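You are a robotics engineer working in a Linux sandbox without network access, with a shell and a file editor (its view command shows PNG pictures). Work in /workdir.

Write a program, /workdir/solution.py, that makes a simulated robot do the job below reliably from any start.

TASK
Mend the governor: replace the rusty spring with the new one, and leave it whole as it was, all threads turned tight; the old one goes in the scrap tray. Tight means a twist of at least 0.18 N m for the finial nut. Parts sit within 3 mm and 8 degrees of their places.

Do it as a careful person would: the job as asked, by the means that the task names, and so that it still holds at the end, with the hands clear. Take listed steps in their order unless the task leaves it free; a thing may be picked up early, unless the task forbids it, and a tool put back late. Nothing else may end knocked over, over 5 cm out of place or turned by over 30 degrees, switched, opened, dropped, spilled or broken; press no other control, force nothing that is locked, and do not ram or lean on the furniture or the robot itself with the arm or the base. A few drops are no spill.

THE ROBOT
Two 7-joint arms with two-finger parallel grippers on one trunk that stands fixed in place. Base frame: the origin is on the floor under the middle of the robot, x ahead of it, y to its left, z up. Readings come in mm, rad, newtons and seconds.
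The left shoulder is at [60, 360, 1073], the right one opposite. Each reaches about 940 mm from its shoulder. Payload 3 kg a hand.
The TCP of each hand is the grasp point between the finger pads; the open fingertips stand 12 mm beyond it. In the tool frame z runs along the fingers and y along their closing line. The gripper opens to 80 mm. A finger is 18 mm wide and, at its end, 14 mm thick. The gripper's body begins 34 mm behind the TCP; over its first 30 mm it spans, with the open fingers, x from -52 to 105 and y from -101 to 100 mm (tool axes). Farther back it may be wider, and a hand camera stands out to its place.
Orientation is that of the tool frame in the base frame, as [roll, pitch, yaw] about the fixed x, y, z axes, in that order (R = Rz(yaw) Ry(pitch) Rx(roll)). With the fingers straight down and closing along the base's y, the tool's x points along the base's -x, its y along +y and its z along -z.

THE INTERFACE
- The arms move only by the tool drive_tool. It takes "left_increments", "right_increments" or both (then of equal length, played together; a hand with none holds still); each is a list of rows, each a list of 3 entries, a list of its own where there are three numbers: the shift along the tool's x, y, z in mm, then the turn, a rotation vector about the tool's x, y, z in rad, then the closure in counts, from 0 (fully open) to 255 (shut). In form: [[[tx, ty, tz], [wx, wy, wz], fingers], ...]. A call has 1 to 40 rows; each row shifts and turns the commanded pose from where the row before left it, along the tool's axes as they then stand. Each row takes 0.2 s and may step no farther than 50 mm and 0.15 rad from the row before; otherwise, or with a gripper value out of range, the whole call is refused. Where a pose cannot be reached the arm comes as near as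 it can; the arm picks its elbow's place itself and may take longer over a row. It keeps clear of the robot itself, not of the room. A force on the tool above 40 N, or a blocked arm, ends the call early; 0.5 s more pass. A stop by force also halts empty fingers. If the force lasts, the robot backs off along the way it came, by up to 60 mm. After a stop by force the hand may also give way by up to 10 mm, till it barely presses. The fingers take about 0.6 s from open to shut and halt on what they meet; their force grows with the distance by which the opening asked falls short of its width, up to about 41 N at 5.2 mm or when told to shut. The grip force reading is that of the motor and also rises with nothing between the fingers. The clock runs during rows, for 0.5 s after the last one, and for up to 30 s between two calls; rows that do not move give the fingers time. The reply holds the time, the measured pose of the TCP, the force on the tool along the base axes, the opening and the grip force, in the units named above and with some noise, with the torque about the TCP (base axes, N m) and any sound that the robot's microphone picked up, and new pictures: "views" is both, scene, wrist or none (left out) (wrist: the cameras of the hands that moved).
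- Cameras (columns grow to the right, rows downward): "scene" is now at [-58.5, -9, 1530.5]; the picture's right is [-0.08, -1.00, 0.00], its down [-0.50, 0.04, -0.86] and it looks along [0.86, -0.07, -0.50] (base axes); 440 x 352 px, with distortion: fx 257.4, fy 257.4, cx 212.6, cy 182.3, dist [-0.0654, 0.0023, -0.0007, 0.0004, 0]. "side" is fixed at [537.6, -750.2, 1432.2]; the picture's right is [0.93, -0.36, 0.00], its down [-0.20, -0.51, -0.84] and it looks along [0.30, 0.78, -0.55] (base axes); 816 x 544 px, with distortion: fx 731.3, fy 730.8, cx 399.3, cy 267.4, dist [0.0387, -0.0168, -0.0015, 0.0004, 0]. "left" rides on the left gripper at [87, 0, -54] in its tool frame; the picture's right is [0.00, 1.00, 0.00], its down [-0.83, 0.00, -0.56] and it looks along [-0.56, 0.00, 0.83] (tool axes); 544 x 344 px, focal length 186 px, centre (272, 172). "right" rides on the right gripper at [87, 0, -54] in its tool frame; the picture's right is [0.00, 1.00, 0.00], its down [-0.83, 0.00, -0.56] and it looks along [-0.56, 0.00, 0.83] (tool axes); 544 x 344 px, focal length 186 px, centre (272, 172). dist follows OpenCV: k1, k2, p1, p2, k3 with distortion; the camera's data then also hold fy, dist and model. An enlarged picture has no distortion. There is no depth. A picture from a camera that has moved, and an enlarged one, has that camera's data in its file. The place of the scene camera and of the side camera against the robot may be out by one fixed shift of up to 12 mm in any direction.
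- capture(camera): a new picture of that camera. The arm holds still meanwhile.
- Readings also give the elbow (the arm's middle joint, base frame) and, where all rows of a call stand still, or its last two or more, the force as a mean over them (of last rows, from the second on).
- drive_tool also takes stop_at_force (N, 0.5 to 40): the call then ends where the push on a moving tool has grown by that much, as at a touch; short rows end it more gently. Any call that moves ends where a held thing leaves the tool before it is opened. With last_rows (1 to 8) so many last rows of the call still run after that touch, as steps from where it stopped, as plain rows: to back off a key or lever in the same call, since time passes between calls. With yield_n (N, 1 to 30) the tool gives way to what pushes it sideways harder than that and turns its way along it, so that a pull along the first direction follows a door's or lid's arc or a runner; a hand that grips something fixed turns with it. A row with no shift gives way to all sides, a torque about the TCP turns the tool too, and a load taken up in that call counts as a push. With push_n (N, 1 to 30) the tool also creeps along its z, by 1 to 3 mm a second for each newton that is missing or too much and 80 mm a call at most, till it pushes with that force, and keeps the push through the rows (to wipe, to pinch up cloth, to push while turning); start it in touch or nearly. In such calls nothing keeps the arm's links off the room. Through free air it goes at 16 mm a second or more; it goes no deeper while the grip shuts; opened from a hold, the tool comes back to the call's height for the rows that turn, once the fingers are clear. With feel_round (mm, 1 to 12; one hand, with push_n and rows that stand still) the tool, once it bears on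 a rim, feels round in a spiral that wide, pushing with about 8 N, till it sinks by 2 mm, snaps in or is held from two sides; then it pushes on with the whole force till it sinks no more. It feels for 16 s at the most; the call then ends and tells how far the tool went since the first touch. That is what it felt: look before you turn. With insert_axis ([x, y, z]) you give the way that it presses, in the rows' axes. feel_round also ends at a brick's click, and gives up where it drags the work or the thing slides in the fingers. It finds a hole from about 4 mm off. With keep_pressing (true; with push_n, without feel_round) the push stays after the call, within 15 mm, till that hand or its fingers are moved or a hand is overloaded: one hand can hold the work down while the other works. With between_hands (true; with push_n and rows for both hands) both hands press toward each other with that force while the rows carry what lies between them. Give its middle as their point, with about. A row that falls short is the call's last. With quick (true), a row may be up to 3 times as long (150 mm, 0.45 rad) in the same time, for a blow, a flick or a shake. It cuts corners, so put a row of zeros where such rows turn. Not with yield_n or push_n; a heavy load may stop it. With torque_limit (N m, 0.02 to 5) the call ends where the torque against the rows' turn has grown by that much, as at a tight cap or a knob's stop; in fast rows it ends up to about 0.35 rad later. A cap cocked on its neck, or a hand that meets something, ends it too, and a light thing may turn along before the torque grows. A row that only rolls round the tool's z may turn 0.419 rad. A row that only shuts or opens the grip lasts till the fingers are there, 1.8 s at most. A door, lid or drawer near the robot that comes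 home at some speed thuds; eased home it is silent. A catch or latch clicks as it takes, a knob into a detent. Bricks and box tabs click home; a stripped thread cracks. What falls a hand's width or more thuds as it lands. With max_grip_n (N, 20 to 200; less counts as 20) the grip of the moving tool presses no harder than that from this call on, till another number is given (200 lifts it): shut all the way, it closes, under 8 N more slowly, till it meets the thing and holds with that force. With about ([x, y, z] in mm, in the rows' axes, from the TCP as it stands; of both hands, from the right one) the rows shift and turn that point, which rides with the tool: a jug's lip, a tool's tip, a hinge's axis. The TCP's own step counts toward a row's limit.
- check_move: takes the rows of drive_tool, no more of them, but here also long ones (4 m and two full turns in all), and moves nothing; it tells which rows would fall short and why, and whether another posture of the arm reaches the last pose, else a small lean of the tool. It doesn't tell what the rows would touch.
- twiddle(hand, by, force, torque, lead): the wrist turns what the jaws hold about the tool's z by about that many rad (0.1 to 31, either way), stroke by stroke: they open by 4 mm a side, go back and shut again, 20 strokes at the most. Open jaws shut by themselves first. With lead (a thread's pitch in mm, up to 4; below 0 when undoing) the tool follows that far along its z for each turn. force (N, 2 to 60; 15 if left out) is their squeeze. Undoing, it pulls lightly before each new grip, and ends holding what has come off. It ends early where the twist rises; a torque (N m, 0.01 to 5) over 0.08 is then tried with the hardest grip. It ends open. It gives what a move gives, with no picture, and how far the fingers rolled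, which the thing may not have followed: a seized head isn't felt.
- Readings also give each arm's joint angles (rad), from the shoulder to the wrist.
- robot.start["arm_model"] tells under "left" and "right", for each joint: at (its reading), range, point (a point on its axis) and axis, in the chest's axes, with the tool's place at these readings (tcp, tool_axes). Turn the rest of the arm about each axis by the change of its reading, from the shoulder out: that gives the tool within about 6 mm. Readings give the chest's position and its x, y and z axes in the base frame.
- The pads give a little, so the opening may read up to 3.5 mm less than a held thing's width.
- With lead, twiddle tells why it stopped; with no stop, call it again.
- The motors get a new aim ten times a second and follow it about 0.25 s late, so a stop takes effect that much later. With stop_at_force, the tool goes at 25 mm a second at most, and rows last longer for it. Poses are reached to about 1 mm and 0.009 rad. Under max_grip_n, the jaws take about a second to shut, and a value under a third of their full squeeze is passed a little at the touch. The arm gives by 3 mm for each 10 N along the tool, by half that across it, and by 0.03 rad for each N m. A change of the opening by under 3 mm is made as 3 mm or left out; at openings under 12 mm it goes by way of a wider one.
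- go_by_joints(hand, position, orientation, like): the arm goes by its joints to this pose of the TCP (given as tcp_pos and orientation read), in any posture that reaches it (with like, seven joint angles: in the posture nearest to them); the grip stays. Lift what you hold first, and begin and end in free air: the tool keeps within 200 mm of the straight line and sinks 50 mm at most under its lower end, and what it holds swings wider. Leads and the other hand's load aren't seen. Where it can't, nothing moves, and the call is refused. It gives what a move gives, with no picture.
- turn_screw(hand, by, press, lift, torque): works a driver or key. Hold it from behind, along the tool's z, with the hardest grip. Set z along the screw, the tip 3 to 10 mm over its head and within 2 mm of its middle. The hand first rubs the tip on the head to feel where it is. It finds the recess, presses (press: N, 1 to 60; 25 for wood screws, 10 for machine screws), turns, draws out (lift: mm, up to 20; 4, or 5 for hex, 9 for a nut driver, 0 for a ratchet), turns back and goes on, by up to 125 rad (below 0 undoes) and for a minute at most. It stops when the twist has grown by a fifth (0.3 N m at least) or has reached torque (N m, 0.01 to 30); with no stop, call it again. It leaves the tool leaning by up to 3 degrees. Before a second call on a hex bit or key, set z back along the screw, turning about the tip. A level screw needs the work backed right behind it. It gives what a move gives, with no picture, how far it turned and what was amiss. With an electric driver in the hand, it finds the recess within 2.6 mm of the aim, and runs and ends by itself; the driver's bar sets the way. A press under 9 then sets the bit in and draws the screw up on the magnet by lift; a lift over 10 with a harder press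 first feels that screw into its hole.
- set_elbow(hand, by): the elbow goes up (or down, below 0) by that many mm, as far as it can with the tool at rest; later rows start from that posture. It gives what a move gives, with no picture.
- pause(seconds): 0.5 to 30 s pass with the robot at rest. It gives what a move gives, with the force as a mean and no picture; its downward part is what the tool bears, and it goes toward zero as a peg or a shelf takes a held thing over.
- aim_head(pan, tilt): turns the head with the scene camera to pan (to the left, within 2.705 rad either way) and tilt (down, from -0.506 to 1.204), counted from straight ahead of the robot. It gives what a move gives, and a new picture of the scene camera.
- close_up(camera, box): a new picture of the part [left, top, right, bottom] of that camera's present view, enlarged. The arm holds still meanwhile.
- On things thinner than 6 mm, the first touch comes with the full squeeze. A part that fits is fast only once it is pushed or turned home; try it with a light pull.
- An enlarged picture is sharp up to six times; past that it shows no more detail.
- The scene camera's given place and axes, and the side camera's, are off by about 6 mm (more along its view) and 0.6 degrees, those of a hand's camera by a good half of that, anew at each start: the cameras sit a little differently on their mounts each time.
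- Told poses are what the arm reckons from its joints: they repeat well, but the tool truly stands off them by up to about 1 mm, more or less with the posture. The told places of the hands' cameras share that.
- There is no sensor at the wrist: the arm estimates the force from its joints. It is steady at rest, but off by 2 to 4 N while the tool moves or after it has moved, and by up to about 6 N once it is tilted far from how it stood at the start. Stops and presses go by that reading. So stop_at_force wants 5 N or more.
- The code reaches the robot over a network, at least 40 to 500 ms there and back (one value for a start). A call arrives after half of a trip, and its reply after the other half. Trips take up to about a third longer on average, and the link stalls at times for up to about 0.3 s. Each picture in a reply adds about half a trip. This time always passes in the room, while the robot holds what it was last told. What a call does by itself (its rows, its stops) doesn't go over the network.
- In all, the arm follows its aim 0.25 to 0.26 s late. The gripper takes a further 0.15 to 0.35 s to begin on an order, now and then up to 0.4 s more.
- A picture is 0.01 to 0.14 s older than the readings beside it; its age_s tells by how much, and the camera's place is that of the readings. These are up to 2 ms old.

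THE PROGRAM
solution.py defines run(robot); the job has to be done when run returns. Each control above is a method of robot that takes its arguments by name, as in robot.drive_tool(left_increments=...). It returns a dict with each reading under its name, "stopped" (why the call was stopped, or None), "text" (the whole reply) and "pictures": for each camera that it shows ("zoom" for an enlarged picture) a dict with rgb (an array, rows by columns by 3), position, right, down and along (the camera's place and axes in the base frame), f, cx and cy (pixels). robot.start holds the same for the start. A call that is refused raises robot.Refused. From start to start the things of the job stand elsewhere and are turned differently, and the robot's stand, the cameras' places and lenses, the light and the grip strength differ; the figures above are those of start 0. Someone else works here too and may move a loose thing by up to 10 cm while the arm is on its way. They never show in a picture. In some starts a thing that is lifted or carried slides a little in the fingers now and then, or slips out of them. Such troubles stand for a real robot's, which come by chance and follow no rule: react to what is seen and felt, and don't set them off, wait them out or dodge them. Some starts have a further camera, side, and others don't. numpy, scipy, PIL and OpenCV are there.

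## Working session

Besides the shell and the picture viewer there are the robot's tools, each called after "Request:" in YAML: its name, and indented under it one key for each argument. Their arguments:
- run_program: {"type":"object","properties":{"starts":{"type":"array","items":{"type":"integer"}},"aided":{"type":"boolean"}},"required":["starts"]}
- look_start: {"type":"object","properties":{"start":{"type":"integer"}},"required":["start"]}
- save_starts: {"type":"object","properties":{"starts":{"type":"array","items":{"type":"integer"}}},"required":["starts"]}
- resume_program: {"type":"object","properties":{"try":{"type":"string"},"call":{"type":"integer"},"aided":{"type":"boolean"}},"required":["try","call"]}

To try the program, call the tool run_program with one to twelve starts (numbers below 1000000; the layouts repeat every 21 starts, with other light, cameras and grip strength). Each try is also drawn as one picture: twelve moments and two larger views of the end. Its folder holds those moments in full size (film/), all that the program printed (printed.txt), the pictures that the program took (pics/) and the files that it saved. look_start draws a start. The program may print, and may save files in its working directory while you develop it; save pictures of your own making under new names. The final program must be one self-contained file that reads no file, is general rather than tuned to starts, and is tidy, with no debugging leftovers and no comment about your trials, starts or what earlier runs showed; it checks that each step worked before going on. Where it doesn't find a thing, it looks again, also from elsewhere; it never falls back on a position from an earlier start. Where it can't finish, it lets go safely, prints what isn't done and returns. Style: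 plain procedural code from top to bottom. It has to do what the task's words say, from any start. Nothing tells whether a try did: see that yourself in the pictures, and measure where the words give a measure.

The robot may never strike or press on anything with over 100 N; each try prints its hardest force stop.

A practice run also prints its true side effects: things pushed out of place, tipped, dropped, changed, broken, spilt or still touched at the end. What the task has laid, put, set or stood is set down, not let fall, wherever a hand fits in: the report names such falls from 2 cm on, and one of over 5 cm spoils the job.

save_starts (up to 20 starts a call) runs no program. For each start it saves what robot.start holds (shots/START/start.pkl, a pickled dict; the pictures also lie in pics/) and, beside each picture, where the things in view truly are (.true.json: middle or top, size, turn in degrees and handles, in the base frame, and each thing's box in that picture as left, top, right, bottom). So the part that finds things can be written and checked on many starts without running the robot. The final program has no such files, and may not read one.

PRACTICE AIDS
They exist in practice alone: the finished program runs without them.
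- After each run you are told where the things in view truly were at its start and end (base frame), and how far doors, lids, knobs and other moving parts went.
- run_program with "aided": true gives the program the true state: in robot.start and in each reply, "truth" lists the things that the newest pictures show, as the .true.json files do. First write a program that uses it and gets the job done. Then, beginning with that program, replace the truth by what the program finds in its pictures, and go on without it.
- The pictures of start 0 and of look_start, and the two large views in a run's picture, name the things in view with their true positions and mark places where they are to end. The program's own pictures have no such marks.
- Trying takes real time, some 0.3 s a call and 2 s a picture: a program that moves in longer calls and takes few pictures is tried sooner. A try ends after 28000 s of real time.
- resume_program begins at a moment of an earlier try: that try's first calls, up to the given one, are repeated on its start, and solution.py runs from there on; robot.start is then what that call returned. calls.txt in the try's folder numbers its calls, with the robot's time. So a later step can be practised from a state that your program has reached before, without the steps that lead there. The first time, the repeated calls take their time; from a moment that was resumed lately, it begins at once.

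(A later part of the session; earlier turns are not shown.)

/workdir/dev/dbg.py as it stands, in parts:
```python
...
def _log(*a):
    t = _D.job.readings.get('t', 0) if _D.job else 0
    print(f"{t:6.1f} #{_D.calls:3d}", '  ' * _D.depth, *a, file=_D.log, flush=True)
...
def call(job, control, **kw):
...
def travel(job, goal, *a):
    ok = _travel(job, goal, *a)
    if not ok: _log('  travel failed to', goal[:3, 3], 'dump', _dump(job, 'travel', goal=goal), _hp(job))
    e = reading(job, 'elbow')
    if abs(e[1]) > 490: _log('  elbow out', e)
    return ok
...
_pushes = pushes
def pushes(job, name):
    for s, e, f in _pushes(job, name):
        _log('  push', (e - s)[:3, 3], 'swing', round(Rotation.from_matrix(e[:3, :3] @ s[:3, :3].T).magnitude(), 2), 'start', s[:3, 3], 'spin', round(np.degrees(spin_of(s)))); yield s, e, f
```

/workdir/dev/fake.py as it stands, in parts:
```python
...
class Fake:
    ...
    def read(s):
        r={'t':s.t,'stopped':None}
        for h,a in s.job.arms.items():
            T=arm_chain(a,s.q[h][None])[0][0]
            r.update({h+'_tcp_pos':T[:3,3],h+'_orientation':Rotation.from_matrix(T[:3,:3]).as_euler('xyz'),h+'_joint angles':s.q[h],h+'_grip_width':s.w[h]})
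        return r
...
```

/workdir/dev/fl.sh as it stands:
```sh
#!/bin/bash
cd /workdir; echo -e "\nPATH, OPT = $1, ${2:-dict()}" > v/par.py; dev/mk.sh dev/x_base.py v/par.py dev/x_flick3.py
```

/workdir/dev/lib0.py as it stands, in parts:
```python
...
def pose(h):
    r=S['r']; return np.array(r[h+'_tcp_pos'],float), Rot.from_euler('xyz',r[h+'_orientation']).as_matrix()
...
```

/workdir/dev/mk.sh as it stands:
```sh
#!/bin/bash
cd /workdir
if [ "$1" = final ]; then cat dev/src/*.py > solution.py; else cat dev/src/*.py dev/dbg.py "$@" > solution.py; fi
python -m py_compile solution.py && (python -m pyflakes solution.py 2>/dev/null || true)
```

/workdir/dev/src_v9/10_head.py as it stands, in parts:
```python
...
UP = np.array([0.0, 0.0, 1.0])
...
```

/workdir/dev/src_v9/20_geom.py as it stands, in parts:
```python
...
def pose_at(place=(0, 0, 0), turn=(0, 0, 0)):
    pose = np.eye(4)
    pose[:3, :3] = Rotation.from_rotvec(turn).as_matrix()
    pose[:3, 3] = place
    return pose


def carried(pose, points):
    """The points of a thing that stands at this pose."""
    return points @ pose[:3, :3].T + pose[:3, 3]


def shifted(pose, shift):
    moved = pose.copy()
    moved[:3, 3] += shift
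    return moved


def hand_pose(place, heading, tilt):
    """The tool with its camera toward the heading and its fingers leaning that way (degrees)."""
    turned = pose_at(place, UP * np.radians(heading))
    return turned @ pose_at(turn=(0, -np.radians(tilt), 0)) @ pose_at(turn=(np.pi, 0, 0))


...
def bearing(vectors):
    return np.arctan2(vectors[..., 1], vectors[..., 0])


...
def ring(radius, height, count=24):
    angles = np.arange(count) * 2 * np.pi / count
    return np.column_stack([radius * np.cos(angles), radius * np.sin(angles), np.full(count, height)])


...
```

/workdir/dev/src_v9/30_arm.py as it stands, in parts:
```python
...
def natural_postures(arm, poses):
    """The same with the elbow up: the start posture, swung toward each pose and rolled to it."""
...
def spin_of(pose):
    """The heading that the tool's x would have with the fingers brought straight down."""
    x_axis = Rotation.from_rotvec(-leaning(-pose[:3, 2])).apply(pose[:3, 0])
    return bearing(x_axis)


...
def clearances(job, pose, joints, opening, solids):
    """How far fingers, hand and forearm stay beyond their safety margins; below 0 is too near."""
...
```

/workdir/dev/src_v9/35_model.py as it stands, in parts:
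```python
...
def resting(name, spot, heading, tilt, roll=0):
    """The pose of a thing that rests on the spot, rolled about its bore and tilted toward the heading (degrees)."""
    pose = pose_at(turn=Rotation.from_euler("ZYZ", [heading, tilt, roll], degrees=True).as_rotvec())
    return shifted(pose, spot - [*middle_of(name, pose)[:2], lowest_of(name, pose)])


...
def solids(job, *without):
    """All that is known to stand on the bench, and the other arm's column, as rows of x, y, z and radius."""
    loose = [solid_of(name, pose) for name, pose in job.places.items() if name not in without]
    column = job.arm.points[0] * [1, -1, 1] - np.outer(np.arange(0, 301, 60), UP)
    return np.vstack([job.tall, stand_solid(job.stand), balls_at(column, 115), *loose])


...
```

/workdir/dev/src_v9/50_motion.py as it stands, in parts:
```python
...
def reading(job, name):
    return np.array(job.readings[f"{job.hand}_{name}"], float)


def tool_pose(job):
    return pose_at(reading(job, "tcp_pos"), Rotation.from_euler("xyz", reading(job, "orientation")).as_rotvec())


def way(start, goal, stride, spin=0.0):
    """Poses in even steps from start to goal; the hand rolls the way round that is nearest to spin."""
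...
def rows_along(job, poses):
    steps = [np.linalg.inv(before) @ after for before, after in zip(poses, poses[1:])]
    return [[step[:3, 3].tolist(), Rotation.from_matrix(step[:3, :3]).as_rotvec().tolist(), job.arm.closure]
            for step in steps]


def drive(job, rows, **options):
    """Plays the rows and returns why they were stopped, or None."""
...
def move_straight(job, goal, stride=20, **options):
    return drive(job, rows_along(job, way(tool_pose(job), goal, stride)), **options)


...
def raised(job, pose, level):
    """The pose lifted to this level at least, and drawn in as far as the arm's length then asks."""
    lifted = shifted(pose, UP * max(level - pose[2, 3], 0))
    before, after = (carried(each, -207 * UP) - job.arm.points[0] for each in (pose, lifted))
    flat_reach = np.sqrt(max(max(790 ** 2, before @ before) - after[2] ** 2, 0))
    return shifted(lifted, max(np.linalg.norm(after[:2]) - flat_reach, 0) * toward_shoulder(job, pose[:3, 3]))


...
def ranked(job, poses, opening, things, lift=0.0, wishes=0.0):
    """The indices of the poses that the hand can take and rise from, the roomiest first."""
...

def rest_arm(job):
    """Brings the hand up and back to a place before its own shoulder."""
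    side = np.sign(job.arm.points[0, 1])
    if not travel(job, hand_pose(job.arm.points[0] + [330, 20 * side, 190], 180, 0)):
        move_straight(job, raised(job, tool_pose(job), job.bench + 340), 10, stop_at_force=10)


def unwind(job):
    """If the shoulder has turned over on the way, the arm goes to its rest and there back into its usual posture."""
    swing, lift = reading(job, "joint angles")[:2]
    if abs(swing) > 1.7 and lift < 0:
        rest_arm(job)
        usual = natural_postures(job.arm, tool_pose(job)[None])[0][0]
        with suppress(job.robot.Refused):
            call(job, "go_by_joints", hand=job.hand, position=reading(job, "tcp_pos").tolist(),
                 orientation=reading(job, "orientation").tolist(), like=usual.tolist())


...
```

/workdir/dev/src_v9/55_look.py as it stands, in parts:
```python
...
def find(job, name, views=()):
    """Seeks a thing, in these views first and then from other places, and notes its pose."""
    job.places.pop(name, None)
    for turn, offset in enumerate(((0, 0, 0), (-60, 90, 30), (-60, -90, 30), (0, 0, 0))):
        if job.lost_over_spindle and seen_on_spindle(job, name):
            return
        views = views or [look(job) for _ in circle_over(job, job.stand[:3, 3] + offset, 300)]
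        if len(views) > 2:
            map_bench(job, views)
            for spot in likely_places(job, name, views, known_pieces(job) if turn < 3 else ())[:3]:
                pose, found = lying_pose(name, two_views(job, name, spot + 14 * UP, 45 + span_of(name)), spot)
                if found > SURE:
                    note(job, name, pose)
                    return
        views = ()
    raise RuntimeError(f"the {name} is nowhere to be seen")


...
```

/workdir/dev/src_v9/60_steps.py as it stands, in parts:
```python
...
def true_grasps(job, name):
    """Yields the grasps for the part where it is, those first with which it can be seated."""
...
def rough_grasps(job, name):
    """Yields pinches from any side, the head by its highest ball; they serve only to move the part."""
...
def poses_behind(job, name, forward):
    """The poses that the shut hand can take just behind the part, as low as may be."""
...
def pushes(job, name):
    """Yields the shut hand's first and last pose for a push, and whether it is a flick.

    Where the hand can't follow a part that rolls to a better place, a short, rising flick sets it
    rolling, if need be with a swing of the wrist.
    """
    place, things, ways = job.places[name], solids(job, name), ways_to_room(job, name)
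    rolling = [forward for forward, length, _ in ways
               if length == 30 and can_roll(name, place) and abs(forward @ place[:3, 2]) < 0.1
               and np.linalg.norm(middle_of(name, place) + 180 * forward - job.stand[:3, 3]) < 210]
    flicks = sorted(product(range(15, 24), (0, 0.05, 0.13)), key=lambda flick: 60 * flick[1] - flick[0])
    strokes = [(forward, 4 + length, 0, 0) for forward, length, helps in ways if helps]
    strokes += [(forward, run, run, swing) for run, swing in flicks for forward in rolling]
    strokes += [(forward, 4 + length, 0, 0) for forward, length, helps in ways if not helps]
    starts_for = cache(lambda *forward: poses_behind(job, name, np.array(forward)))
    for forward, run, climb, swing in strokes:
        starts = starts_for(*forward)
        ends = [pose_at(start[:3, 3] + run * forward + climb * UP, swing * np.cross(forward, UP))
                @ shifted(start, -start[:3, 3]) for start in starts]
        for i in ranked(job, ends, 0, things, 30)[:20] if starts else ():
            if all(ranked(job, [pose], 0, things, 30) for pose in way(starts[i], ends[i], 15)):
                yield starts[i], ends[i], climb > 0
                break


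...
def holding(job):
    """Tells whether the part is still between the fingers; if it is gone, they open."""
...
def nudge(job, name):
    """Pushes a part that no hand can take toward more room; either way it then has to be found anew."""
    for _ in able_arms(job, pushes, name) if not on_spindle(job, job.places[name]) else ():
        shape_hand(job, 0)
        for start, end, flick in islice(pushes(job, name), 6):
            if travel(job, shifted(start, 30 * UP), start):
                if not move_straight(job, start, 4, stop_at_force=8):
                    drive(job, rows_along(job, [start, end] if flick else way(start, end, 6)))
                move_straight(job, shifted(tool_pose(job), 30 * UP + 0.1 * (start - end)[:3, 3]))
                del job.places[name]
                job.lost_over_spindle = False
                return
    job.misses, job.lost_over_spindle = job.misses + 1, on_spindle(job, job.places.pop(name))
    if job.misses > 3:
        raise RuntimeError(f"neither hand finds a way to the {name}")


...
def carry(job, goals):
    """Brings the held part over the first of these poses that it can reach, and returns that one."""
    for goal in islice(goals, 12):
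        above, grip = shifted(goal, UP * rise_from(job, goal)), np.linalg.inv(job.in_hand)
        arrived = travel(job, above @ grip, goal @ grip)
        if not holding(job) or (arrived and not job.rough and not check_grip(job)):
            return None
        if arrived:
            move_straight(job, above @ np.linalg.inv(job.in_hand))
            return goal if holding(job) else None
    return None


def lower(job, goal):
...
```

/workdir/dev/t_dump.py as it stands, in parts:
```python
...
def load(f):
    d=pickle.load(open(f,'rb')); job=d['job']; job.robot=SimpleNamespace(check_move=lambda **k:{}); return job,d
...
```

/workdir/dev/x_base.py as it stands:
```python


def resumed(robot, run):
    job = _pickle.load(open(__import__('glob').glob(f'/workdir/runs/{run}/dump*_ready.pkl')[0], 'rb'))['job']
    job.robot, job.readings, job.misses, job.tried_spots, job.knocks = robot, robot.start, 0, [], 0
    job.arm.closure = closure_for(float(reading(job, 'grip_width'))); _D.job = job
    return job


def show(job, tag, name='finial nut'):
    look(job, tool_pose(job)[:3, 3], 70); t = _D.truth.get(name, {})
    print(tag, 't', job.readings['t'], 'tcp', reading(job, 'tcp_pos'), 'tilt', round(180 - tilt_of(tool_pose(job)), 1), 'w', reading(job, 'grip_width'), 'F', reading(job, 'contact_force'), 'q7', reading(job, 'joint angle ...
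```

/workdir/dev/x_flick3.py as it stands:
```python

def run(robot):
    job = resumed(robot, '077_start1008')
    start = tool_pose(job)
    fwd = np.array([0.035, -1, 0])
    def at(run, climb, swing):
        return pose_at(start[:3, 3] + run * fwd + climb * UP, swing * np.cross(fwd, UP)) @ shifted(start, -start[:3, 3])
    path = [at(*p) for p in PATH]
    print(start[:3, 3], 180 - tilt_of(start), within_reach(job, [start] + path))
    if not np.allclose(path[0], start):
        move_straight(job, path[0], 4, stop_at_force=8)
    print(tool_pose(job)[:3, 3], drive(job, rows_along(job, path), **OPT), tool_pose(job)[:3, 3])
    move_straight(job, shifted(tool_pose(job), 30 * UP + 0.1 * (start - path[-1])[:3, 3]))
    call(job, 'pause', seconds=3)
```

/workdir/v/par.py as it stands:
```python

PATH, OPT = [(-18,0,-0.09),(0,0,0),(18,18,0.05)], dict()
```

Request:
resume_program:
  try: "071_start294"
  call: 153

```text
start 294: the program ran to its end; ended at 510 s after 5 calls; force stops 0; side effects: none; picture: runs/082_start294/film.png
truly, at the start (base frame, mm): spring middle [866.0, -128.0, 751.0], turned -88.0 degrees; governor sleeve middle [800.0, -155.0, 850.0], turned -90.0 degrees; three-ball governor head middle [805.0, -155.0, 886.0], turned -90.0 degrees; finial nut middle [800.0, -155.0, 925.0], turned -90.0 degrees; rusty spring middle [800.0, -155.0, 826.0], turned -90.0 degrees; scrap tray top [735.0, -5.0, 744.0], turned -90.0 degrees; brown card box right front ear middle [680.0, 202.0, 741.0], turned to -0.0 degrees (shut 90.0, open 0.0); pressure gauge middle [650.0, 114.0, 749.0], turned -82.0 degrees; steam whistle middle [741.0, 114.0, 749.0], turned -100.0 degrees; brown card box right side middle [770.0, 202.0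, 741.0], turned to 0.0 degrees (shut 90.0, open 0.0); brown card box wall top middle [657.0, 315.0, 741.0], turned to -0.0 degrees (shut 90.0, open 0.0); brown card box front wall middle [682.0, 315.0, 741.0], turned to -0.0 degrees (shut 90.0, open 0.0); brown card box inner wall middle [633.0, 315.0, 741.0], turned to 0.0 degrees (shut 90.0, open 0.0); brown card box middle [770.0, 315.0, 741.0], turned -90.0 degrees; red handwheel middle [825.0, 110.0, 749.0], turned -90.0 degrees; brown card box right back ear middle [858.0, 202.0, 741.0], turned to 0.0 degrees (shut 90.0, open 0.0)
truly, at the end (base frame, mm): spring middle [872.0, -206.0, 751.0], turned 94.0 degrees; governor sleeve middle [639.0, -244.0, 750.0], turned -9.0 degrees; three-ball governor head middle [667.0, -149.0, 766.0], turned -90.0 degrees; finial nut middle [711.0, -234.0, 753.0], turned 180.0 degrees; rusty spring middle [732.0, 0.0, 758.0], turned 120.0 degrees; scrap tray top [735.0, -5.0, 744.0], turned -90.0 degrees; scrap tray middle [735.0, -5.0, 752.0], turned -90.0 degrees; leaflet middle [1067.0, -163.0, 873.0], turned -89.0 degrees; peg board middle [765.0, -310.0, 750.0], turned -90.0 degrees; red handwheel middle [825.0, 110.0, 749.0], turned -90.0 degrees; bronze injector middle [904.0, 114.0, 749.0], turned -78.0 degrees; steam whistle middle [741.0, 114.0, 749.0], turned -100.0 degrees; pressure gauge middle [650.0, 114.0, 749.0], turned -82.0 degrees; brown card box right back ear middle [858.0, 202.0, 741.0], turned to 0.0 degrees (shut 90.0, open 0.0); brown card box right side middle [770.0, 202.0, 741.0], turned to 0.0 degrees (shut 90.0, open 0.0); brown card box right lid wing middle [944.0, 212.0, 741.0], turned to 0.0 degrees (shut 90.0, open 0.0)
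truly, parts that move: brown card box right front ear turns from 90 (shut) to 0 (open) degrees: -0 at the start, -0 to -0 on the way, -0 at the end; brown card box right side turns from 90 (shut) to 0 (open) degrees: 0 at the start, 0 to 0 on the way, 0 at the end; brown card box wall top turns from 90 (shut) to 0 (open) degrees: -0 at the start, -0 to -0 on the way, -0 at the end; brown card box front wall turns from 90 (shut) to 0 (open) degrees: -0 at the start, -0 to -0 on the way, -0 at the end; brown card box inner wall turns from 90 (shut) to 0 (open) degrees: 0 at the start, 0 to 0 on the way, 0 at the end; brown card box right back ear turns from 90 (shut) to 0 (open) degrees: 0 at the start, 0 to 0 on the way, 0 at the end; brown card box right lid wing turns from 90 (shut) to 0 (open) degrees: 0 at the start, 0 to 0 on the way, 0 at the end
[ 860.  -101.   759.5] 25.914959521838625 True
[859.4 -83.5 759.7] None [ 860.6 -119.3  777.6]
```

Request:
resume_program:
  try: "071_start315"
  call: 150

```text
start 315: the program ran to its end; ended at 506 s after 5 calls; force stops 0; side effects: none; picture: runs/083_start315/film.png
truly, at the start (base frame, mm): spring middle [866.0, -128.0, 751.0], turned -88.0 degrees; governor sleeve middle [800.0, -155.0, 850.0], turned -90.0 degrees; three-ball governor head middle [805.0, -155.0, 886.0], turned -90.0 degrees; finial nut middle [800.0, -155.0, 925.0], turned -90.0 degrees; rusty spring middle [800.0, -155.0, 826.0], turned -90.0 degrees; scrap tray top [735.0, -5.0, 744.0], turned -90.0 degrees
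truly, at the end (base frame, mm): spring middle [873.0, -194.0, 751.0], turned -84.0 degrees; governor sleeve middle [639.0, -245.0, 750.0], turned -89.0 degrees; three-ball governor head middle [668.0, -150.0, 766.0], turned -90.0 degrees; finial nut middle [711.0, -233.0, 753.0], turned -180.0 degrees; rusty spring middle [732.0, -11.0, 758.0], turned -27.0 degrees; scrap tray top [735.0, -5.0, 744.0], turned -90.0 degrees; scrap tray middle [735.0, -5.0, 752.0], turned -90.0 degrees; leaflet middle [1067.0, -163.0, 873.0], turned -89.0 degrees; peg board middle [765.0, -310.0, 750.0], turned -90.0 degrees; red handwheel middle [825.0, 110.0, 749.0], turned -90.0 degrees; bronze injector middle [904.0, 114.0, 749.0], turned -78.0 degrees; steam whistle middle [741.0, 114.0, 749.0], turned -100.0 degrees; pressure gauge middle [650.0, 114.0, 749.0], turned -82.0 degrees; brown card box right back ear middle [858.0, 202.0, 741.0], turned to 0.0 degrees (shut 90.0, open 0.0); brown card box right side middle [770.0, 202.0, 741.0], turned to 0.0 degrees (shut 90.0, open 0.0); brown card box right lid wing middle [944.0, 212.0, 741.0], turned to 0.0 degrees (shut 90.0, open 0.0)
truly, parts that move: brown card box right side turns from 90 (shut) to 0 (open) degrees: 0 at the start, 0 to 0 on the way, 0 at the end; brown card box right back ear turns from 90 (shut) to 0 (open) degrees: 0 at the start, 0 to 0 on the way, 0 at the end; brown card box right front ear turns from 90 (shut) to 0 (open) degrees: -0 at the start, -0 to -0 on the way, -0 at the end; brown card box right lid wing turns from 90 (shut) to 0 (open) degrees: 0 at the start, 0 to 0 on the way, 0 at the end; brown card box inner wall turns from 90 (shut) to 0 (open) degrees: 0 at the start, 0 to 0 on the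 way, 0 at the end; brown card box front wall turns from 90 (shut) to 0 (open) degrees: -0 at the start, -0 to -0 on the way, -0 at the end
[ 860.9 -100.   760.2] 25.866533683616325 True
[860.7 -82.  760.4] None [ 860.9 -117.7  777.8]
```

Request:
resume_program:
  try: "074_start105"
  call: 155

```text
start 105: the program ran to its end; ended at 505 s after 5 calls; force stops 0; side effects: none; picture: runs/084_start105/film.png
truly, at the start (base frame, mm): spring middle [866.0, -128.0, 751.0], turned -88.0 degrees; governor sleeve middle [800.0, -155.0, 850.0], turned -90.0 degrees; three-ball governor head middle [805.0, -155.0, 886.0], turned -90.0 degrees; finial nut middle [800.0, -155.0, 925.0], turned -90.0 degrees; rusty spring middle [800.0, -155.0, 826.0], turned -90.0 degrees; scrap tray top [735.0, -5.0, 744.0], turned -90.0 degrees
truly, at the end (base frame, mm): spring middle [874.0, -267.0, 751.0], turned -87.0 degrees; governor sleeve middle [638.0, -233.0, 750.0], turned -111.0 degrees; three-ball governor head middle [668.0, -137.0, 766.0], turned -80.0 degrees; finial nut middle [711.0, -221.0, 753.0], turned -113.0 degrees; rusty spring middle [734.0, -13.0, 758.0], turned -92.0 degrees; scrap tray top [735.0, -5.0, 744.0], turned -90.0 degrees; scrap tray middle [735.0, -5.0, 752.0], turned -90.0 degrees; leaflet middle [1067.0, -163.0, 873.0], turned -89.0 degrees; peg board middle [765.0, -310.0, 750.0], turned -90.0 degrees; red handwheel middle [825.0, 110.0, 749.0], turned -90.0 degrees; bronze injector middle [904.0, 114.0, 749.0], turned -78.0 degrees; steam whistle middle [741.0, 114.0, 749.0], turned -100.0 degrees; pressure gauge middle [650.0, 114.0, 749.0], turned -82.0 degrees; brown card box right back ear middle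 [858.0, 202.0, 741.0], turned to 0.0 degrees (shut 90.0, open 0.0); brown card box right side middle [770.0, 202.0, 741.0], turned to 0.0 degrees (shut 90.0, open 0.0); brown card box right lid wing middle [944.0, 212.0, 741.0], turned to 0.0 degrees (shut 90.0, open 0.0)
truly, parts that move: brown card box right side turns from 90 (shut) to 0 (open) degrees: 0 at the start, 0 to 0 on the way, 0 at the end; brown card box right back ear turns from 90 (shut) to 0 (open) degrees: 0 at the start, 0 to 0 on the way, 0 at the end; brown card box right front ear turns from 90 (shut) to 0 (open) degrees: -0 at the start, -0 to -0 on the way, -0 at the end; brown card box right lid wing turns from 90 (shut) to 0 (open) degrees: 0 at the start, 0 to 0 on the way, 0 at the end; brown card box inner wall turns from 90 (shut) to 0 (open) degrees: 0 at the start, 0 to 0 on the way, 0 at the end; brown card box front wall turns from 90 (shut) to 0 (open) degrees: -0 at the start, -0 to -0 on the way, -0 at the end
[ 860.1 -102.4  760.6] 26.050326820610934 True
[860.2 -85.1 761. ] None [ 861.  -120.8  779.1]
```

```bash
cd /workdir && python - <<'EOF'
import glob
def sub(old,new):
    hits=[f for f in glob.glob('dev/src/*.py') if old in open(f).read()]
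    assert len(hits)==1,(hits,old)
    s=open(hits[0]).read(); assert s.count(old)==1; open(hits[0],'w').write(s.replace(old,new))

sub('''def rest_arm(job):
    """Brings the hand up and back to a place before its own shoulder."""
    side = np.sign(job.arm.points[0, 1])
    if not travel(job, hand_pose(job.arm.points[0] + [330, 20 * side, 190], 180, 0)):
        move_straight(job, raised(job, tool_pose(job), job.bench + 340), 10, stop_at_force=10)


def unwind(job):
    """If the shoulder has turned over on the way, the arm goes to its rest and there back into its usual posture."""
    swing, lift = reading(job, "joint angles")[:2]
    if abs(swing) > 1.7 and lift < 0:
        rest_arm(job)
        usual = natural_postures(job.arm, tool_pose(job)[None])[0][0]
        with suppress(job.robot.Refused):
            call(job, "go_by_joints", hand=job.hand, position=reading(job, "tcp_pos").tolist(),
                 orientation=reading(job, "orientation").tolist(), like=usual.tolist())
''','''def rest_pose(job):
    shoulder = job.arm.points[0]
    return hand_pose(shoulder + [330, 20 * np.sign(shoulder[1]), 190], 180, 0)


def rest_arm(job):
    """Brings the hand back to a place before its own shoulder or, failing that, up over everything."""
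    if not travel(job, rest_pose(job)):
        move_straight(job, raised(job, tool_pose(job), job.bench + 420), 10, stop_at_force=10)


def unwind(job):
    """If shoulder or wrist has turned over on the way, the arm rises and goes to its rest in its usual posture."""
    swing, lift, *_, bend, _ = reading(job, "joint angles")
    if bend > 0 and (abs(swing) < 1.7 or lift > 0):
        return
    rest_arm(job)
    rest = rest_pose(job)
    if tool_pose(job)[2, 3] > job.bench + 380:
        with suppress(job.robot.Refused):
            call(job, "go_by_joints", hand=job.hand, position=rest[:3, 3].tolist(),
                 orientation=Rotation.from_matrix(rest[:3, :3]).as_euler("xyz").tolist(),
                 like=natural_postures(job.arm, rest[None])[0][0].tolist())
''')
sub('''(-60, -90, 30), (0, 0, 0))):
        if job.lost_over_spindle''','''(-60, -90, 30), (0, 0, 0))):
        unwind(job)
        if job.lost_over_spindle''')
sub('''            return goal if holding(job) else None
    return None
''','''            return goal if holding(job) else None
    unwind(job)
    return None
''')

sub('''def pushes(job, name):
    """Yields the shut hand's first and last pose for a push, and whether it is a flick.

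    Where the hand can't follow a part that rolls to a better place, a short, rising flick sets it
    rolling, if need be with a swing of the wrist.
    """
''','''def swung(pose, forward, run, climb, swing):
    """The hand's pose moved forward and up, its fingers swung forward."""
    place = pose[:3, 3]
    return pose_at(place + run * forward + climb * UP, swing * np.cross(forward, UP)) @ shifted(pose, -place)


def pushes(job, name):
    """Yields the poses of the shut hand, one for each row, for a push or a flick.

    Where the hand can't follow a part that rolls to a better place, it swings back from the wrist
    and sets it rolling with a short, rising flick.
    """
''')
sub('''product(range(15, 24), (0, 0.05, 0.13))''','''product(range(11, 20), (0, 0.05, 0.13))''')
sub('''        ends = [pose_at(start[:3, 3] + run * forward + climb * UP, swing * np.cross(forward, UP))
                @ shifted(start, -start[:3, 3]) for start in starts]
        for i in ranked(job, ends, 0, things, 30)[:20] if starts else ():
            if all(ranked(job, [pose], 0, things, 30) for pose in way(starts[i], ends[i], 15)):
                yield starts[i], ends[i], climb > 0
                break
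''','''        ends = [swung(start, forward, run, climb, swing) for start in starts]
        for i in ranked(job, ends, 0, things, 30)[:20] if starts else ():
            start, end = starts[i], ends[i]
            poses = [swung(start, forward, -18, 1, -0.09), start, end] if climb else way(start, end, 6)
            if all(ranked(job, [pose], 0, things, 30) for pose in poses[:1] + way(start, end, 15)):
                yield poses
                break
''')
sub('''        for start, end, flick in islice(pushes(job, name), 6):
            if travel(job, shifted(start, 30 * UP), start):
                if not move_straight(job, start, 4, stop_at_force=8):
                    drive(job, rows_along(job, [start, end] if flick else way(start, end, 6)))
                move_straight(job, shifted(tool_pose(job), 30 * UP + 0.1 * (start - end)[:3, 3]))
''','''        for poses in islice(pushes(job, name), 6):
            if travel(job, shifted(poses[0], 30 * UP), poses[0]):
                if not move_straight(job, poses[0], 4, stop_at_force=8):
                    drive(job, rows_along(job, poses))
                move_straight(job, shifted(tool_pose(job), 30 * UP + 0.1 * (poses[0] - poses[-1])[:3, 3]))
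''')
s=open('dev/dbg.py').read()
s=s.replace('''    for s, e, f in _pushes(job, name):
        _log(''','''    for p in _pushes(job, name):
        s, e = (p[1] if len(p) == 3 else p[0]), p[-1]
        _log(''').replace('yield s, e, f','yield p')
open('dev/dbg.py','w').write(s)
EOF
dev/mk.sh final; cat dev/off.py; cat > dev/t_zone.py <<'EOF'
exec(open('dev/t_dump.py').read().split("if __name__")[0])
import time
name='new spring'
x=float(sys.argv[1])
for y in eval(sys.argv[2]):
    job,d=load('runs/077_start1008/dump01_ready.pkl'); job.misses=0
    e=job.stand[:3,3]-[800,-155,740]
    job.places={'tray':job.places['tray'],'nut':pose_at([710,-233,740]+e),'head':pose_at([668,-149,740]+e),'sleeve':pose_at([637,-244,740]+e)}
    job.places[name]=resting(name,np.array([x,y,740])+e,4,90)
    t=time.time()
    g='grasp' if next(chain(true_grasps(job,name),rough_grasps(job,name)),None) else [(len(p),round((p[-1]-p[1])[1,3]),round(Rotation.from_matrix(p[-1][:3,:3]@p[1][:3,:3].T).magnitude(),2),round(np.degrees(spin_of(p[1])))) for p in islice(pushes(job,name),1)]
    print(x,y,g,round(time.time()-t),flush=True)
EOF
nproc; for ys in "[-128,-140,-100]" "[-150,-160,-80]" "[-168,-176,-184]" "[-192,-205,-225,-245,-270]"; do (OMP_NUM_THREADS=1 timeout 550 python dev/t_zone.py 871 "$ys" &) ; done > v/zone.txt 2>&1; sleep 330; cat v/zone.txt
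```

```text
import sys,pickle,time,glob; sys.path.insert(0,'dev')
for f in sorted(glob.glob('dev/src/[1-8]*.py')): exec(compile(open(f).read(),f,'exec'))
from col import truth
np.set_printoptions(precision=2,suppress=True,linewidth=200)
def alltruth(s):
    th={}
    import json
    for k in (s%21,s%21+21):
        for f in glob.glob(f'shots/{k}/pics/*.true.json'):
            for t in json.load(open(f))['things']:
                if 'centre' in t or t['name'] not in th: th[t['name']]=t
    return th
def truejob(s,hand):
    d=pickle.load(open(f'shots/{s}/start.pkl','rb')); T=alltruth(s)
    job=SimpleNamespace(arm=arm_model(d,hand),bench=740.0,hand=hand)
    n=T['finial nut']; yaw=np.radians(n['yaw'])
    job.stand=pose_at([*n['centre'][:2],740],UP*yaw)
    t=T['scrap tray']; job.tray=pose_at([*(t.get('centre') or t['top'])[:2],740],UP*np.radians(t['yaw']))
    L=T.get('leaflet'); job.tall=np.zeros((0,4))
    if L:
        P=pose_at([*L['centre'][:2],740],UP*np.radians(L['yaw']))
        g=lattice(np.arange(-210,211,20),np.linspace(0,1,15),[0]).reshape(-1,3); g=np.column_stack([g[:,0],-96+135*g[:,1],265*g[:,1]])
        job.tall=balls_at(carried(P,g),10)
    job.clutter=np.zeros((0,4))
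    B=T.get('peg board')
    if B: job.clutter=balls_at(carried(pose_at([*B['centre'][:2],740],UP*np.radians(B['yaw'])),lattice(np.arange(-21,22,7),np.arange(-105,106,7),[16])),5)
    sp=T['spring']; c=np.array(sp['centre'])
    if sp['tilt']<45: P=pose_at(c-14*UP)
    else:
        a=np.radians(sp['yaw']+90); ax=np.array([np.cos(a),np.sin(a),0]); P=pose_at(c-14*ax,leaning(ax))
    job.places={'new spring':P}
    return job,d,T
2
871.0 -192 [(3, 19, 0.0, 180)] 90
871.0 -205 grasp 0
871.0 -225 grasp 0
871.0 -245 grasp 4
871.0 -270 grasp 0
871.0 -128 [] 107
871.0 -168 [] 110
871.0 -150 [] 111
871.0 -140 [] 89
871.0 -176 [] 86
871.0 -160 [] 97
871.0 -100 [(3, -19, 0.13, -150)] 48
871.0 -80 [(3, -19, 0.0, -150)] 40
871.0 -184 [(3, 19, 0.0, 180)] 52
```

```bash
cd /workdir && sed -i 's/product(range(11, 20), (0, 0.05, 0.13))/product(range(15, 20), (0, 0.05, 0.13))/' dev/src/*.py && cat > dev/t_zone2.py <<'EOF'
exec(open('dev/t_dump.py').read().split("if __name__")[0])
import time
name='new spring'
for seed in eval(sys.argv[1]):
    job,d=load('runs/077_start1008/dump01_ready.pkl'); job.misses=0
    rng=np.random.default_rng(seed); e=rng.uniform(-1,1,3)*[2.5,1.5,2]; r=rng.uniform(-1,1,3)*[1.5,1.2,0.7]
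    job.stand=shifted(job.stand,np.array([800,-155,740])+e-job.stand[:3,3]); job.bench=job.stand[2,3]
    job.places={'tray':job.places['tray'],'nut':pose_at([710,-233,740]+e),'head':pose_at([668,-149,740]+e),'sleeve':pose_at([637,-244,740]+e)}
    job.places[name]=resting(name,np.array([866,-128,740])+e+r,2+rng.normal()*1.5,90)
    t=time.time()
    g=[(len(p),round((p[-1]-p[1])[1,3]),round(Rotation.from_matrix(p[-1][:3,:3]@p[1][:3,:3].T).magnitude(),2),round(np.degrees(spin_of(p[1])))) for p in islice(pushes(job,name),1)]
    print(seed,e.round(1),r.round(1),g,round(time.time()-t),flush=True)
EOF
(OMP_NUM_THREADS=1 timeout 560 python dev/t_zone2.py "range(0,20,2)" > v/z1.txt 2>&1 &); OMP_NUM_THREADS=1 timeout 560 python dev/t_zone2.py "range(1,20,2)" > v/z2.txt 2>&1; sleep 10; cat v/z1.txt v/z2.txt
```

```text
0 [ 0.7 -0.7 -1.8] [-1.5  0.8  0.6] [(3, -16, 0.13, 90)] 28
2 [-1.2 -0.6  1.3] [-1.2  0.2  0.3] [(3, -16, 0.13, -165)] 28
4 [2.2 0.  1.9] [-1.3  0.3 -0.2] [] 38
6 [ 0.2 -0.5 -0.5] [-0.4  1.2  0.2] [(3, -16, 0.13, 90)] 31
8 [-0.9  1.5 -0.7] [ 0.9  0.9 -0.2] [] 47
10 [ 2.3 -0.9  1.3] [-1.1  0.  -0.5] [(3, -15, 0.13, 90)] 24
12 [-1.2  1.3 -1.2] [-1.  -0.4 -0.4] [(3, -16, 0.13, -165)] 25
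14 [ 1.7 -0.4  0.8] [1.1 0.3 0.1] [] 43
16 [ 0.3 -0.2 -1.6] [-0.5  0.3 -0.7] [(3, -15, 0.13, 90)] 23
18 [-0.5  0.7 -0.9] [-1.3  1.1  0.1] [(3, -15, 0.13, 90)] 27
1 [ 0.1  1.4 -1.4] [ 1.3 -0.5 -0.1] [] 45
3 [-2.1 -0.8  1.2] [ 0.2 -1.  -0.1] [(3, -16, 0.13, -165)] 31
5 [1.5 0.9 0.1] [-0.6 -1.1 -0.2] [] 40
7 [0.6 1.2 1.1] [-0.8 -0.5  0.5] [] 42
9 [ 1.9 -0.6  0.4] [0.8 0.5 0.6] [] 47
11 [-1.9 -0.   0.4] [-1.4 -0.8  0.6] [(3, -15, 0.05, -75)] 29
13 [1.8 1.1 1.2] [-0.7 -1.   0.6] [] 40
15 [ 1.   0.9 -0.6] [-1.4  0.2 -0.5] [(3, -15, 0.13, 90)] 24
17 [ 1.7 -1.   0.2] [-0.4 -0.7 -0.2] [] 45
19 [-0.4  1.3 -0.9] [-1.3 -0.5  0.3] [] 43
```

```bash
cd /workdir && cat > dev/t_zone3.py <<'EOF'
exec(open('dev/t_dump.py').read().split("if __name__")[0])
np.set_printoptions(precision=3)
name='new spring'
for seed in eval(sys.argv[1]):
    job,d=load('runs/077_start1008/dump01_ready.pkl'); job.misses=0
    rng=np.random.default_rng(seed); e=rng.uniform(-1,1,3)*[2.5,1.5,2]; r=rng.uniform(-1,1,3)*[1.5,1.2,0.7]
    job.stand=shifted(job.stand,np.array([800,-155,740])+e-job.stand[:3,3]); job.bench=job.stand[2,3]
    job.places={'tray':job.places['tray'],'nut':pose_at([710,-233,740]+e),'head':pose_at([668,-149,740]+e),'sleeve':pose_at([637,-244,740]+e)}
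    P=job.places[name]=resting(name,np.array([866,-128,740])+e+r,2+rng.normal()*1.5,90)
    things=solids(job,name)
    fw=[f for f in carried(pose_at(turn=UP*bearing(P[:3,2])),ring(1,0,4)) if f[1]<-0.9][0]
    starts=poses_behind(job,name,fw); print(seed,len(starts))
    for run,sw in ((19,0),(19,.05),(17,.05),(15,.05),(19,.13),(15,.13)):
        ends=[swung(s,fw,run,run,sw) for s in starts]; o=ranked(job,ends,0,things,30) if starts else []
        print('  ',run,sw,[round(np.degrees(spin_of(starts[i]))) for i in o])
        if o and sw==.05:
          for wind in ((0,0,0),(-18,1,-.09),(-18,1,-.11),(-18,1,-.13),(-18,4,-.11)):
            w=swung(starts[o[0]],fw,*wind); q,room=natural_postures(job.arm,w[None]); print('      ',wind,room,q[0,3].round(2),clearances(job,w,q[0],0,things).round(0))
EOF
(OMP_NUM_THREADS=1 timeout 560 python dev/t_zone3.py "[0,4,8,5]" > v/z1.txt 2>&1 &); OMP_NUM_THREADS=1 timeout 560 python dev/t_zone3.py "[1,7,9,14]" > v/z2.txt 2>&1; sleep 10; cat v/z1.txt v/z2.txt | cut -c1-150
```

```text
0 6
   19 0 []
   19 0.05 [90]
       (0, 0, 0) [0.075] 0.74 [ 7. 26.  5.  2.  4. 15. 42.]
       (-18, 1, -0.09) [0.092] 0.72 [17. 42. -4. -3.  8. 20. 44.]
       (-18, 1, -0.11) [0.107] 0.74 [17. 44. -4. -3.  8. 20. 45.]
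       (-18, 1, -0.13) [0.121] 0.76 [17. 45. -4. -3.  9. 20. 45.]
       (-18, 4, -0.11) [0.11] 0.75 [18. 74. -3. -2. 11. 22. 48.]
   17 0.05 [90]
       (0, 0, 0) [0.075] 0.74 [ 7. 26.  5.  2.  4. 15. 42.]
       (-18, 1, -0.09) [0.092] 0.72 [17. 42. -4. -3.  8. 20. 44.]
       (-18, 1, -0.11) [0.107] 0.74 [17. 44. -4. -3.  8. 20. 45.]
       (-18, 1, -0.13) [0.121] 0.76 [17. 45. -4. -3.  9. 20. 45.]
       (-18, 4, -0.11) [0.11] 0.75 [18. 74. -3. -2. 11. 22. 48.]
   15 0.05 [90, -90]
       (0, 0, 0) [0.075] 0.74 [ 7. 26.  5.  2.  4. 15. 42.]
       (-18, 1, -0.09) [0.092] 0.72 [17. 42. -4. -3.  8. 20. 44.]
       (-18, 1, -0.11) [0.107] 0.74 [17. 44. -4. -3.  8. 20. 45.]
       (-18, 1, -0.13) [0.121] 0.76 [17. 45. -4. -3.  9. 20. 45.]
       (-18, 4, -0.11) [0.11] 0.75 [18. 74. -3. -2. 11. 22. 48.]
   19 0.13 [-90, 90]
   15 0.13 [-90, 90, 90]
4 6
   19 0 []
   19 0.05 [90]
       (0, 0, 0) [0.063] 0.69 [ 7. 18.  6.  4.  3. 14. 41.]
       (-18, 1, -0.09) [0.076] 0.67 [18. 34. -4. -3.  6. 17. 43.]
       (-18, 1, -0.11) [0.092] 0.69 [18. 36. -3. -3.  7. 18. 44.]
       (-18, 1, -0.13) [0.107] 0.72 [18. 37. -3. -3.  7. 19. 44.]
       (-18, 4, -0.11) [0.096] 0.71 [19. 66. -1. -2. 10. 19. 47.]
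   17 0.05 [90]
       (0, 0, 0) [0.063] 0.69 [ 7. 18.  6.  4.  3. 14. 41.]
       (-18, 1, -0.09) [0.076] 0.67 [18. 34. -4. -3.  6. 17. 43.]
       (-18, 1, -0.11) [0.092] 0.69 [18. 36. -3. -3.  7. 18. 44.]
       (-18, 1, -0.13) [0.107] 0.72 [18. 37. -3. -3.  7. 19. 44.]
       (-18, 4, -0.11) [0.096] 0.71 [19. 66. -1. -2. 10. 19. 47.]
   15 0.05 [90, -90]
       (0, 0, 0) [0.063] 0.69 [ 7. 18.  6.  4.  3. 14. 41.]
       (-18, 1, -0.09) [0.076] 0.67 [18. 34. -4. -3.  6. 17. 43.]
       (-18, 1, -0.11) [0.092] 0.69 [18. 36. -3. -3.  7. 18. 44.]
       (-18, 1, -0.13) [0.107] 0.72 [18. 37. -3. -3.  7. 19. 44.]
       (-18, 4, -0.11) [0.096] 0.71 [19. 66. -1. -2. 10. 19. 47.]
   19 0.13 [-90, 90]
   15 0.13 [-90, 90]
8 5
   19 0 []
   19 0.05 [90]
       (0, 0, 0) [0.056] 0.68 [ 8. 18.  5.  4.  3. 15. 41.]
       (-18, 1, -0.09) [0.068] 0.65 [20. 34. -6. -6.  6. 14. 43.]
       (-18, 1, -0.11) [0.084] 0.68 [20. 36. -6. -6.  7. 15. 44.]
       (-18, 1, -0.13) [0.1] 0.7 [20. 37. -5. -6.  7. 16. 44.]
       (-18, 4, -0.11) [0.089] 0.69 [21. 66. -4. -5. 10. 17. 47.]
   17 0.05 [90]
       (0, 0, 0) [0.056] 0.68 [ 8. 18.  5.  4.  3. 15. 41.]
       (-18, 1, -0.09) [0.068] 0.65 [20. 34. -6. -6.  6. 14. 43.]
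       (-18, 1, -0.11) [0.084] 0.68 [20. 36. -6. -6.  7. 15. 44.]
       (-18, 1, -0.13) [0.1] 0.7 [20. 37. -5. -6.  7. 16. 44.]
       (-18, 4, -0.11) [0.089] 0.69 [21. 66. -4. -5. 10. 17. 47.]
   15 0.05 [90, -90]
       (0, 0, 0) [0.056] 0.68 [ 8. 18.  5.  4.  3. 15. 41.]
       (-18, 1, -0.09) [0.068] 0.65 [20. 34. -6. -6.  6. 14. 43.]
       (-18, 1, -0.11) [0.084] 0.68 [20. 36. -6. -6.  7. 15. 44.]
       (-18, 1, -0.13) [0.1] 0.7 [20. 37. -5. -6.  7. 16. 44.]
       (-18, 4, -0.11) [0.089] 0.69 [21. 66. -4. -5. 10. 17. 47.]
   19 0.13 [-90, 90]
   15 0.13 [-90, 90]
5 4
   19 0 []
   19 0.05 []
   17 0.05 [90]
       (0, 0, 0) [0.063] 0.69 [ 6. 18.  6.  2.  3. 13. 41.]
       (-18, 1, -0.09) [0.075] 0.66 [18. 34. -4. -3.  6. 17. 43.]
       (-18, 1, -0.11) [0.091] 0.69 [17. 36. -4. -3.  7. 18. 44.]
       (-18, 1, -0.13) [0.107] 0.71 [17. 37. -4. -3.  7. 17. 44.]
       (-18, 4, -0.11) [0.096] 0.7 [18. 66. -2. -2. 10. 19. 47.]
   15 0.05 [90]
       (0, 0, 0) [0.063] 0.69 [ 6. 18.  6.  2.  3. 13. 41.]
       (-18, 1, -0.09) [0.075] 0.66 [18. 34. -4. -3.  6. 17. 43.]
       (-18, 1, -0.11) [0.091] 0.69 [17. 36. -4. -3.  7. 18. 44.]
       (-18, 1, -0.13) [0.107] 0.71 [17. 37. -4. -3.  7. 17. 44.]
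       (-18, 4, -0.11) [0.096] 0.7 [18. 66. -2. -2. 10. 19. 47.]
   19 0.13 [-90, 90]
   15 0.13 [-90, 90]
1 4
   19 0 []
   19 0.05 []
   17 0.05 [90]
       (0, 0, 0) [0.054] 0.66 [ 7. 19.  5.  2.  3. 13. 41.]
       (-18, 1, -0.09) [0.065] 0.63 [19. 35. -6. -4.  6. 14. 44.]
       (-18, 1, -0.11) [0.082] 0.66 [18. 36. -5. -4.  7. 15. 44.]
       (-18, 1, -0.13) [0.098] 0.69 [18. 38. -5. -4.  8. 16. 44.]
       (-18, 4, -0.11) [0.087] 0.68 [20. 66. -4. -3. 10. 17. 47.]
   15 0.05 [90]
       (0, 0, 0) [0.054] 0.66 [ 7. 19.  5.  2.  3. 13. 41.]
       (-18, 1, -0.09) [0.065] 0.63 [19. 35. -6. -4.  6. 14. 44.]
       (-18, 1, -0.11) [0.082] 0.66 [18. 36. -5. -4.  7. 15. 44.]
       (-18, 1, -0.13) [0.098] 0.69 [18. 38. -5. -4.  8. 16. 44.]
       (-18, 4, -0.11) [0.087] 0.68 [20. 66. -4. -3. 10. 17. 47.]
   19 0.13 [-90, 90]
   15 0.13 [-90]
7 7
   19 0 []
   19 0.05 []
   17 0.05 [90]
       (0, 0, 0) [0.071] 0.72 [ 7. 25.  6.  4.  4. 14. 41.]
       (-18, 1, -0.09) [0.086] 0.7 [17. 41. -4. -3.  7. 18. 44.]
       (-18, 1, -0.11) [0.1] 0.72 [17. 43. -4. -3.  8. 19. 44.]
       (-18, 1, -0.13) [0.115] 0.74 [18. 44. -3. -3.  8. 18. 45.]
       (-18, 4, -0.11) [0.104] 0.74 [18. 73. -1. -2. 11. 20. 47.]
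   15 0.05 [90]
       (0, 0, 0) [0.071] 0.72 [ 7. 25.  6.  4.  4. 14. 41.]
       (-18, 1, -0.09) [0.086] 0.7 [17. 41. -4. -3.  7. 18. 44.]
       (-18, 1, -0.11) [0.1] 0.72 [17. 43. -4. -3.  8. 19. 44.]
       (-18, 1, -0.13) [0.115] 0.74 [18. 44. -3. -3.  8. 18. 45.]
       (-18, 4, -0.11) [0.104] 0.74 [18. 73. -1. -2. 11. 20. 47.]
   19 0.13 [-90, 90]
   15 0.13 [-90, 90, -165, 15]
9 5
   19 0 []
   19 0.05 [90]
       (0, 0, 0) [0.058] 0.67 [ 8. 26.  6.  2.  4. 14. 42.]
       (-18, 1, -0.09) [0.072] 0.65 [19. 42. -3. -2.  7. 16. 44.]
       (-18, 1, -0.11) [0.088] 0.67 [19. 43. -3. -2.  8. 17. 45.]
       (-18, 1, -0.13) [0.104] 0.7 [19. 45. -2. -2.  9. 18. 45.]
       (-18, 4, -0.11) [0.093] 0.69 [20. 73. -1. -1. 11. 18. 48.]
   17 0.05 [90]
       (0, 0, 0) [0.058] 0.67 [ 8. 26.  6.  2.  4. 14. 42.]
       (-18, 1, -0.09) [0.072] 0.65 [19. 42. -3. -2.  7. 16. 44.]
       (-18, 1, -0.11) [0.088] 0.67 [19. 43. -3. -2.  8. 17. 45.]
       (-18, 1, -0.13) [0.104] 0.7 [19. 45. -2. -2.  9. 18. 45.]
       (-18, 4, -0.11) [0.093] 0.69 [20. 73. -1. -1. 11. 18. 48.]
   15 0.05 [90]
       (0, 0, 0) [0.058] 0.67 [ 8. 26.  6.  2.  4. 14. 42.]
       (-18, 1, -0.09) [0.072] 0.65 [19. 42. -3. -2.  7. 16. 44.]
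       (-18, 1, -0.11) [0.088] 0.67 [19. 43. -3. -2.  8. 17. 45.]
       (-18, 1, -0.13) [0.104] 0.7 [19. 45. -2. -2.  9. 18. 45.]
       (-18, 4, -0.11) [0.093] 0.69 [20. 73. -1. -1. 11. 18. 48.]
   19 0.13 [-90, 90]
   15 0.13 [-90, 90, 90]
14 4
   19 0 []
   19 0.05 []
   17 0.05 [90]
       (0, 0, 0) [0.056] 0.66 [ 7. 21.  6.  2.  3. 14. 41.]
       (-18, 1, -0.09) [0.069] 0.63 [19. 37. -3. -2.  7. 15. 44.]
       (-18, 1, -0.11) [0.085] 0.66 [19. 38. -3. -2.  7. 16. 44.]
       (-18, 1, -0.13) [0.101] 0.69 [19. 40. -2. -2.  8. 17. 44.]
       (-18, 4, -0.11) [0.09] 0.68 [20. 68. -1. -2. 10. 17. 47.]
   15 0.05 [90]
       (0, 0, 0) [0.056] 0.66 [ 7. 21.  6.  2.  3. 14. 41.]
       (-18, 1, -0.09) [0.069] 0.63 [19. 37. -3. -2.  7. 15. 44.]
       (-18, 1, -0.11) [0.085] 0.66 [19. 38. -3. -2.  7. 16. 44.]
       (-18, 1, -0.13) [0.101] 0.69 [19. 40. -2. -2.  8. 17. 44.]
       (-18, 4, -0.11) [0.09] 0.68 [20. 68. -1. -2. 10. 17. 47.]
   19 0.13 [-90, 90]
   15 0.13 [-90]
```

```bash
cd /workdir && dev/fl.sh "[(-18,9,-0.11),(0,0,0),(18,18,0.05)]"
```

```text
(no output)
```

Request:
resume_program:
  try: "076_start1008"
  call: 207

```text
start 1008: the program ran to its end; ended at 722 s after 5 calls; force stops 0; side effects: none; picture: runs/085_start1008/film.png
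truly, at the start (base frame, mm): spring middle [866.0, -128.0, 751.0], turned -88.0 degrees; governor sleeve middle [800.0, -155.0, 850.0], turned -90.0 degrees; three-ball governor head middle [805.0, -155.0, 886.0], turned -90.0 degrees; finial nut middle [800.0, -155.0, 925.0], turned -90.0 degrees; rusty spring middle [800.0, -155.0, 826.0], turned -90.0 degrees; scrap tray top [735.0, -5.0, 744.0], turned -90.0 degrees; peg board middle [765.0, -310.0, 750.0], turned -90.0 degrees
truly, at the end (base frame, mm): governor sleeve middle [637.0, -244.0, 750.0], turned -8.0 degrees; three-ball governor head middle [668.0, -149.0, 766.0], turned -90.0 degrees; finial nut middle [710.0, -233.0, 753.0], turned 179.0 degrees; rusty spring middle [735.0, -1.0, 758.0], turned 114.0 degrees; scrap tray top [735.0, -5.0, 744.0], turned -90.0 degrees; scrap tray middle [735.0, -5.0, 752.0], turned -90.0 degrees; leaflet middle [1067.0, -163.0, 873.0], turned -89.0 degrees; peg board middle [765.0, -310.0, 750.0], turned -90.0 degrees; red handwheel middle [825.0, 110.0, 749.0], turned -90.0 degrees; bronze injector middle [904.0, 114.0, 749.0], turned -78.0 degrees; steam whistle middle [741.0, 114.0, 749.0], turned -100.0 degrees; pressure gauge middle [650.0, 114.0, 749.0], turned -82.0 degrees; brown card box right back ear middle [858.0, 202.0, 741.0], turned to 0.0 degrees (shut 90.0, open 0.0); brown card box right side middle [770.0, 202.0, 741.0], turned to 0.0 degrees (shut 90.0, open 0.0); brown card box right lid wing middle [944.0, 212.0, 741.0], turned to 0.0 degrees (shut 90.0, open 0.0); brown card box right front ear middle [680.0, 202.0, 741.0], turned to -0.0 degrees (shut 90.0, open 0.0)
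truly, parts that move: brown card box right back ear turns from 90 (shut) to 0 (open) degrees: 0 at the start, 0 to 0 on the way, 0 at the end; brown card box right side turns from 90 (shut) to 0 (open) degrees: 0 at the start, 0 to 0 on the way, 0 at the end; brown card box right lid wing turns from 90 (shut) to 0 (open) degrees: 0 at the start, 0 to 0 on the way, 0 at the end; brown card box right front ear turns from 90 (shut) to 0 (open) degrees: -0 at the start, -0 to -0 on the way, -0 at the end
[ 863.6 -105.5  759.3] 25.722996896512853 True
[863.1 -86.7 769. ] None [ 864.2 -123.5  777.4]
```

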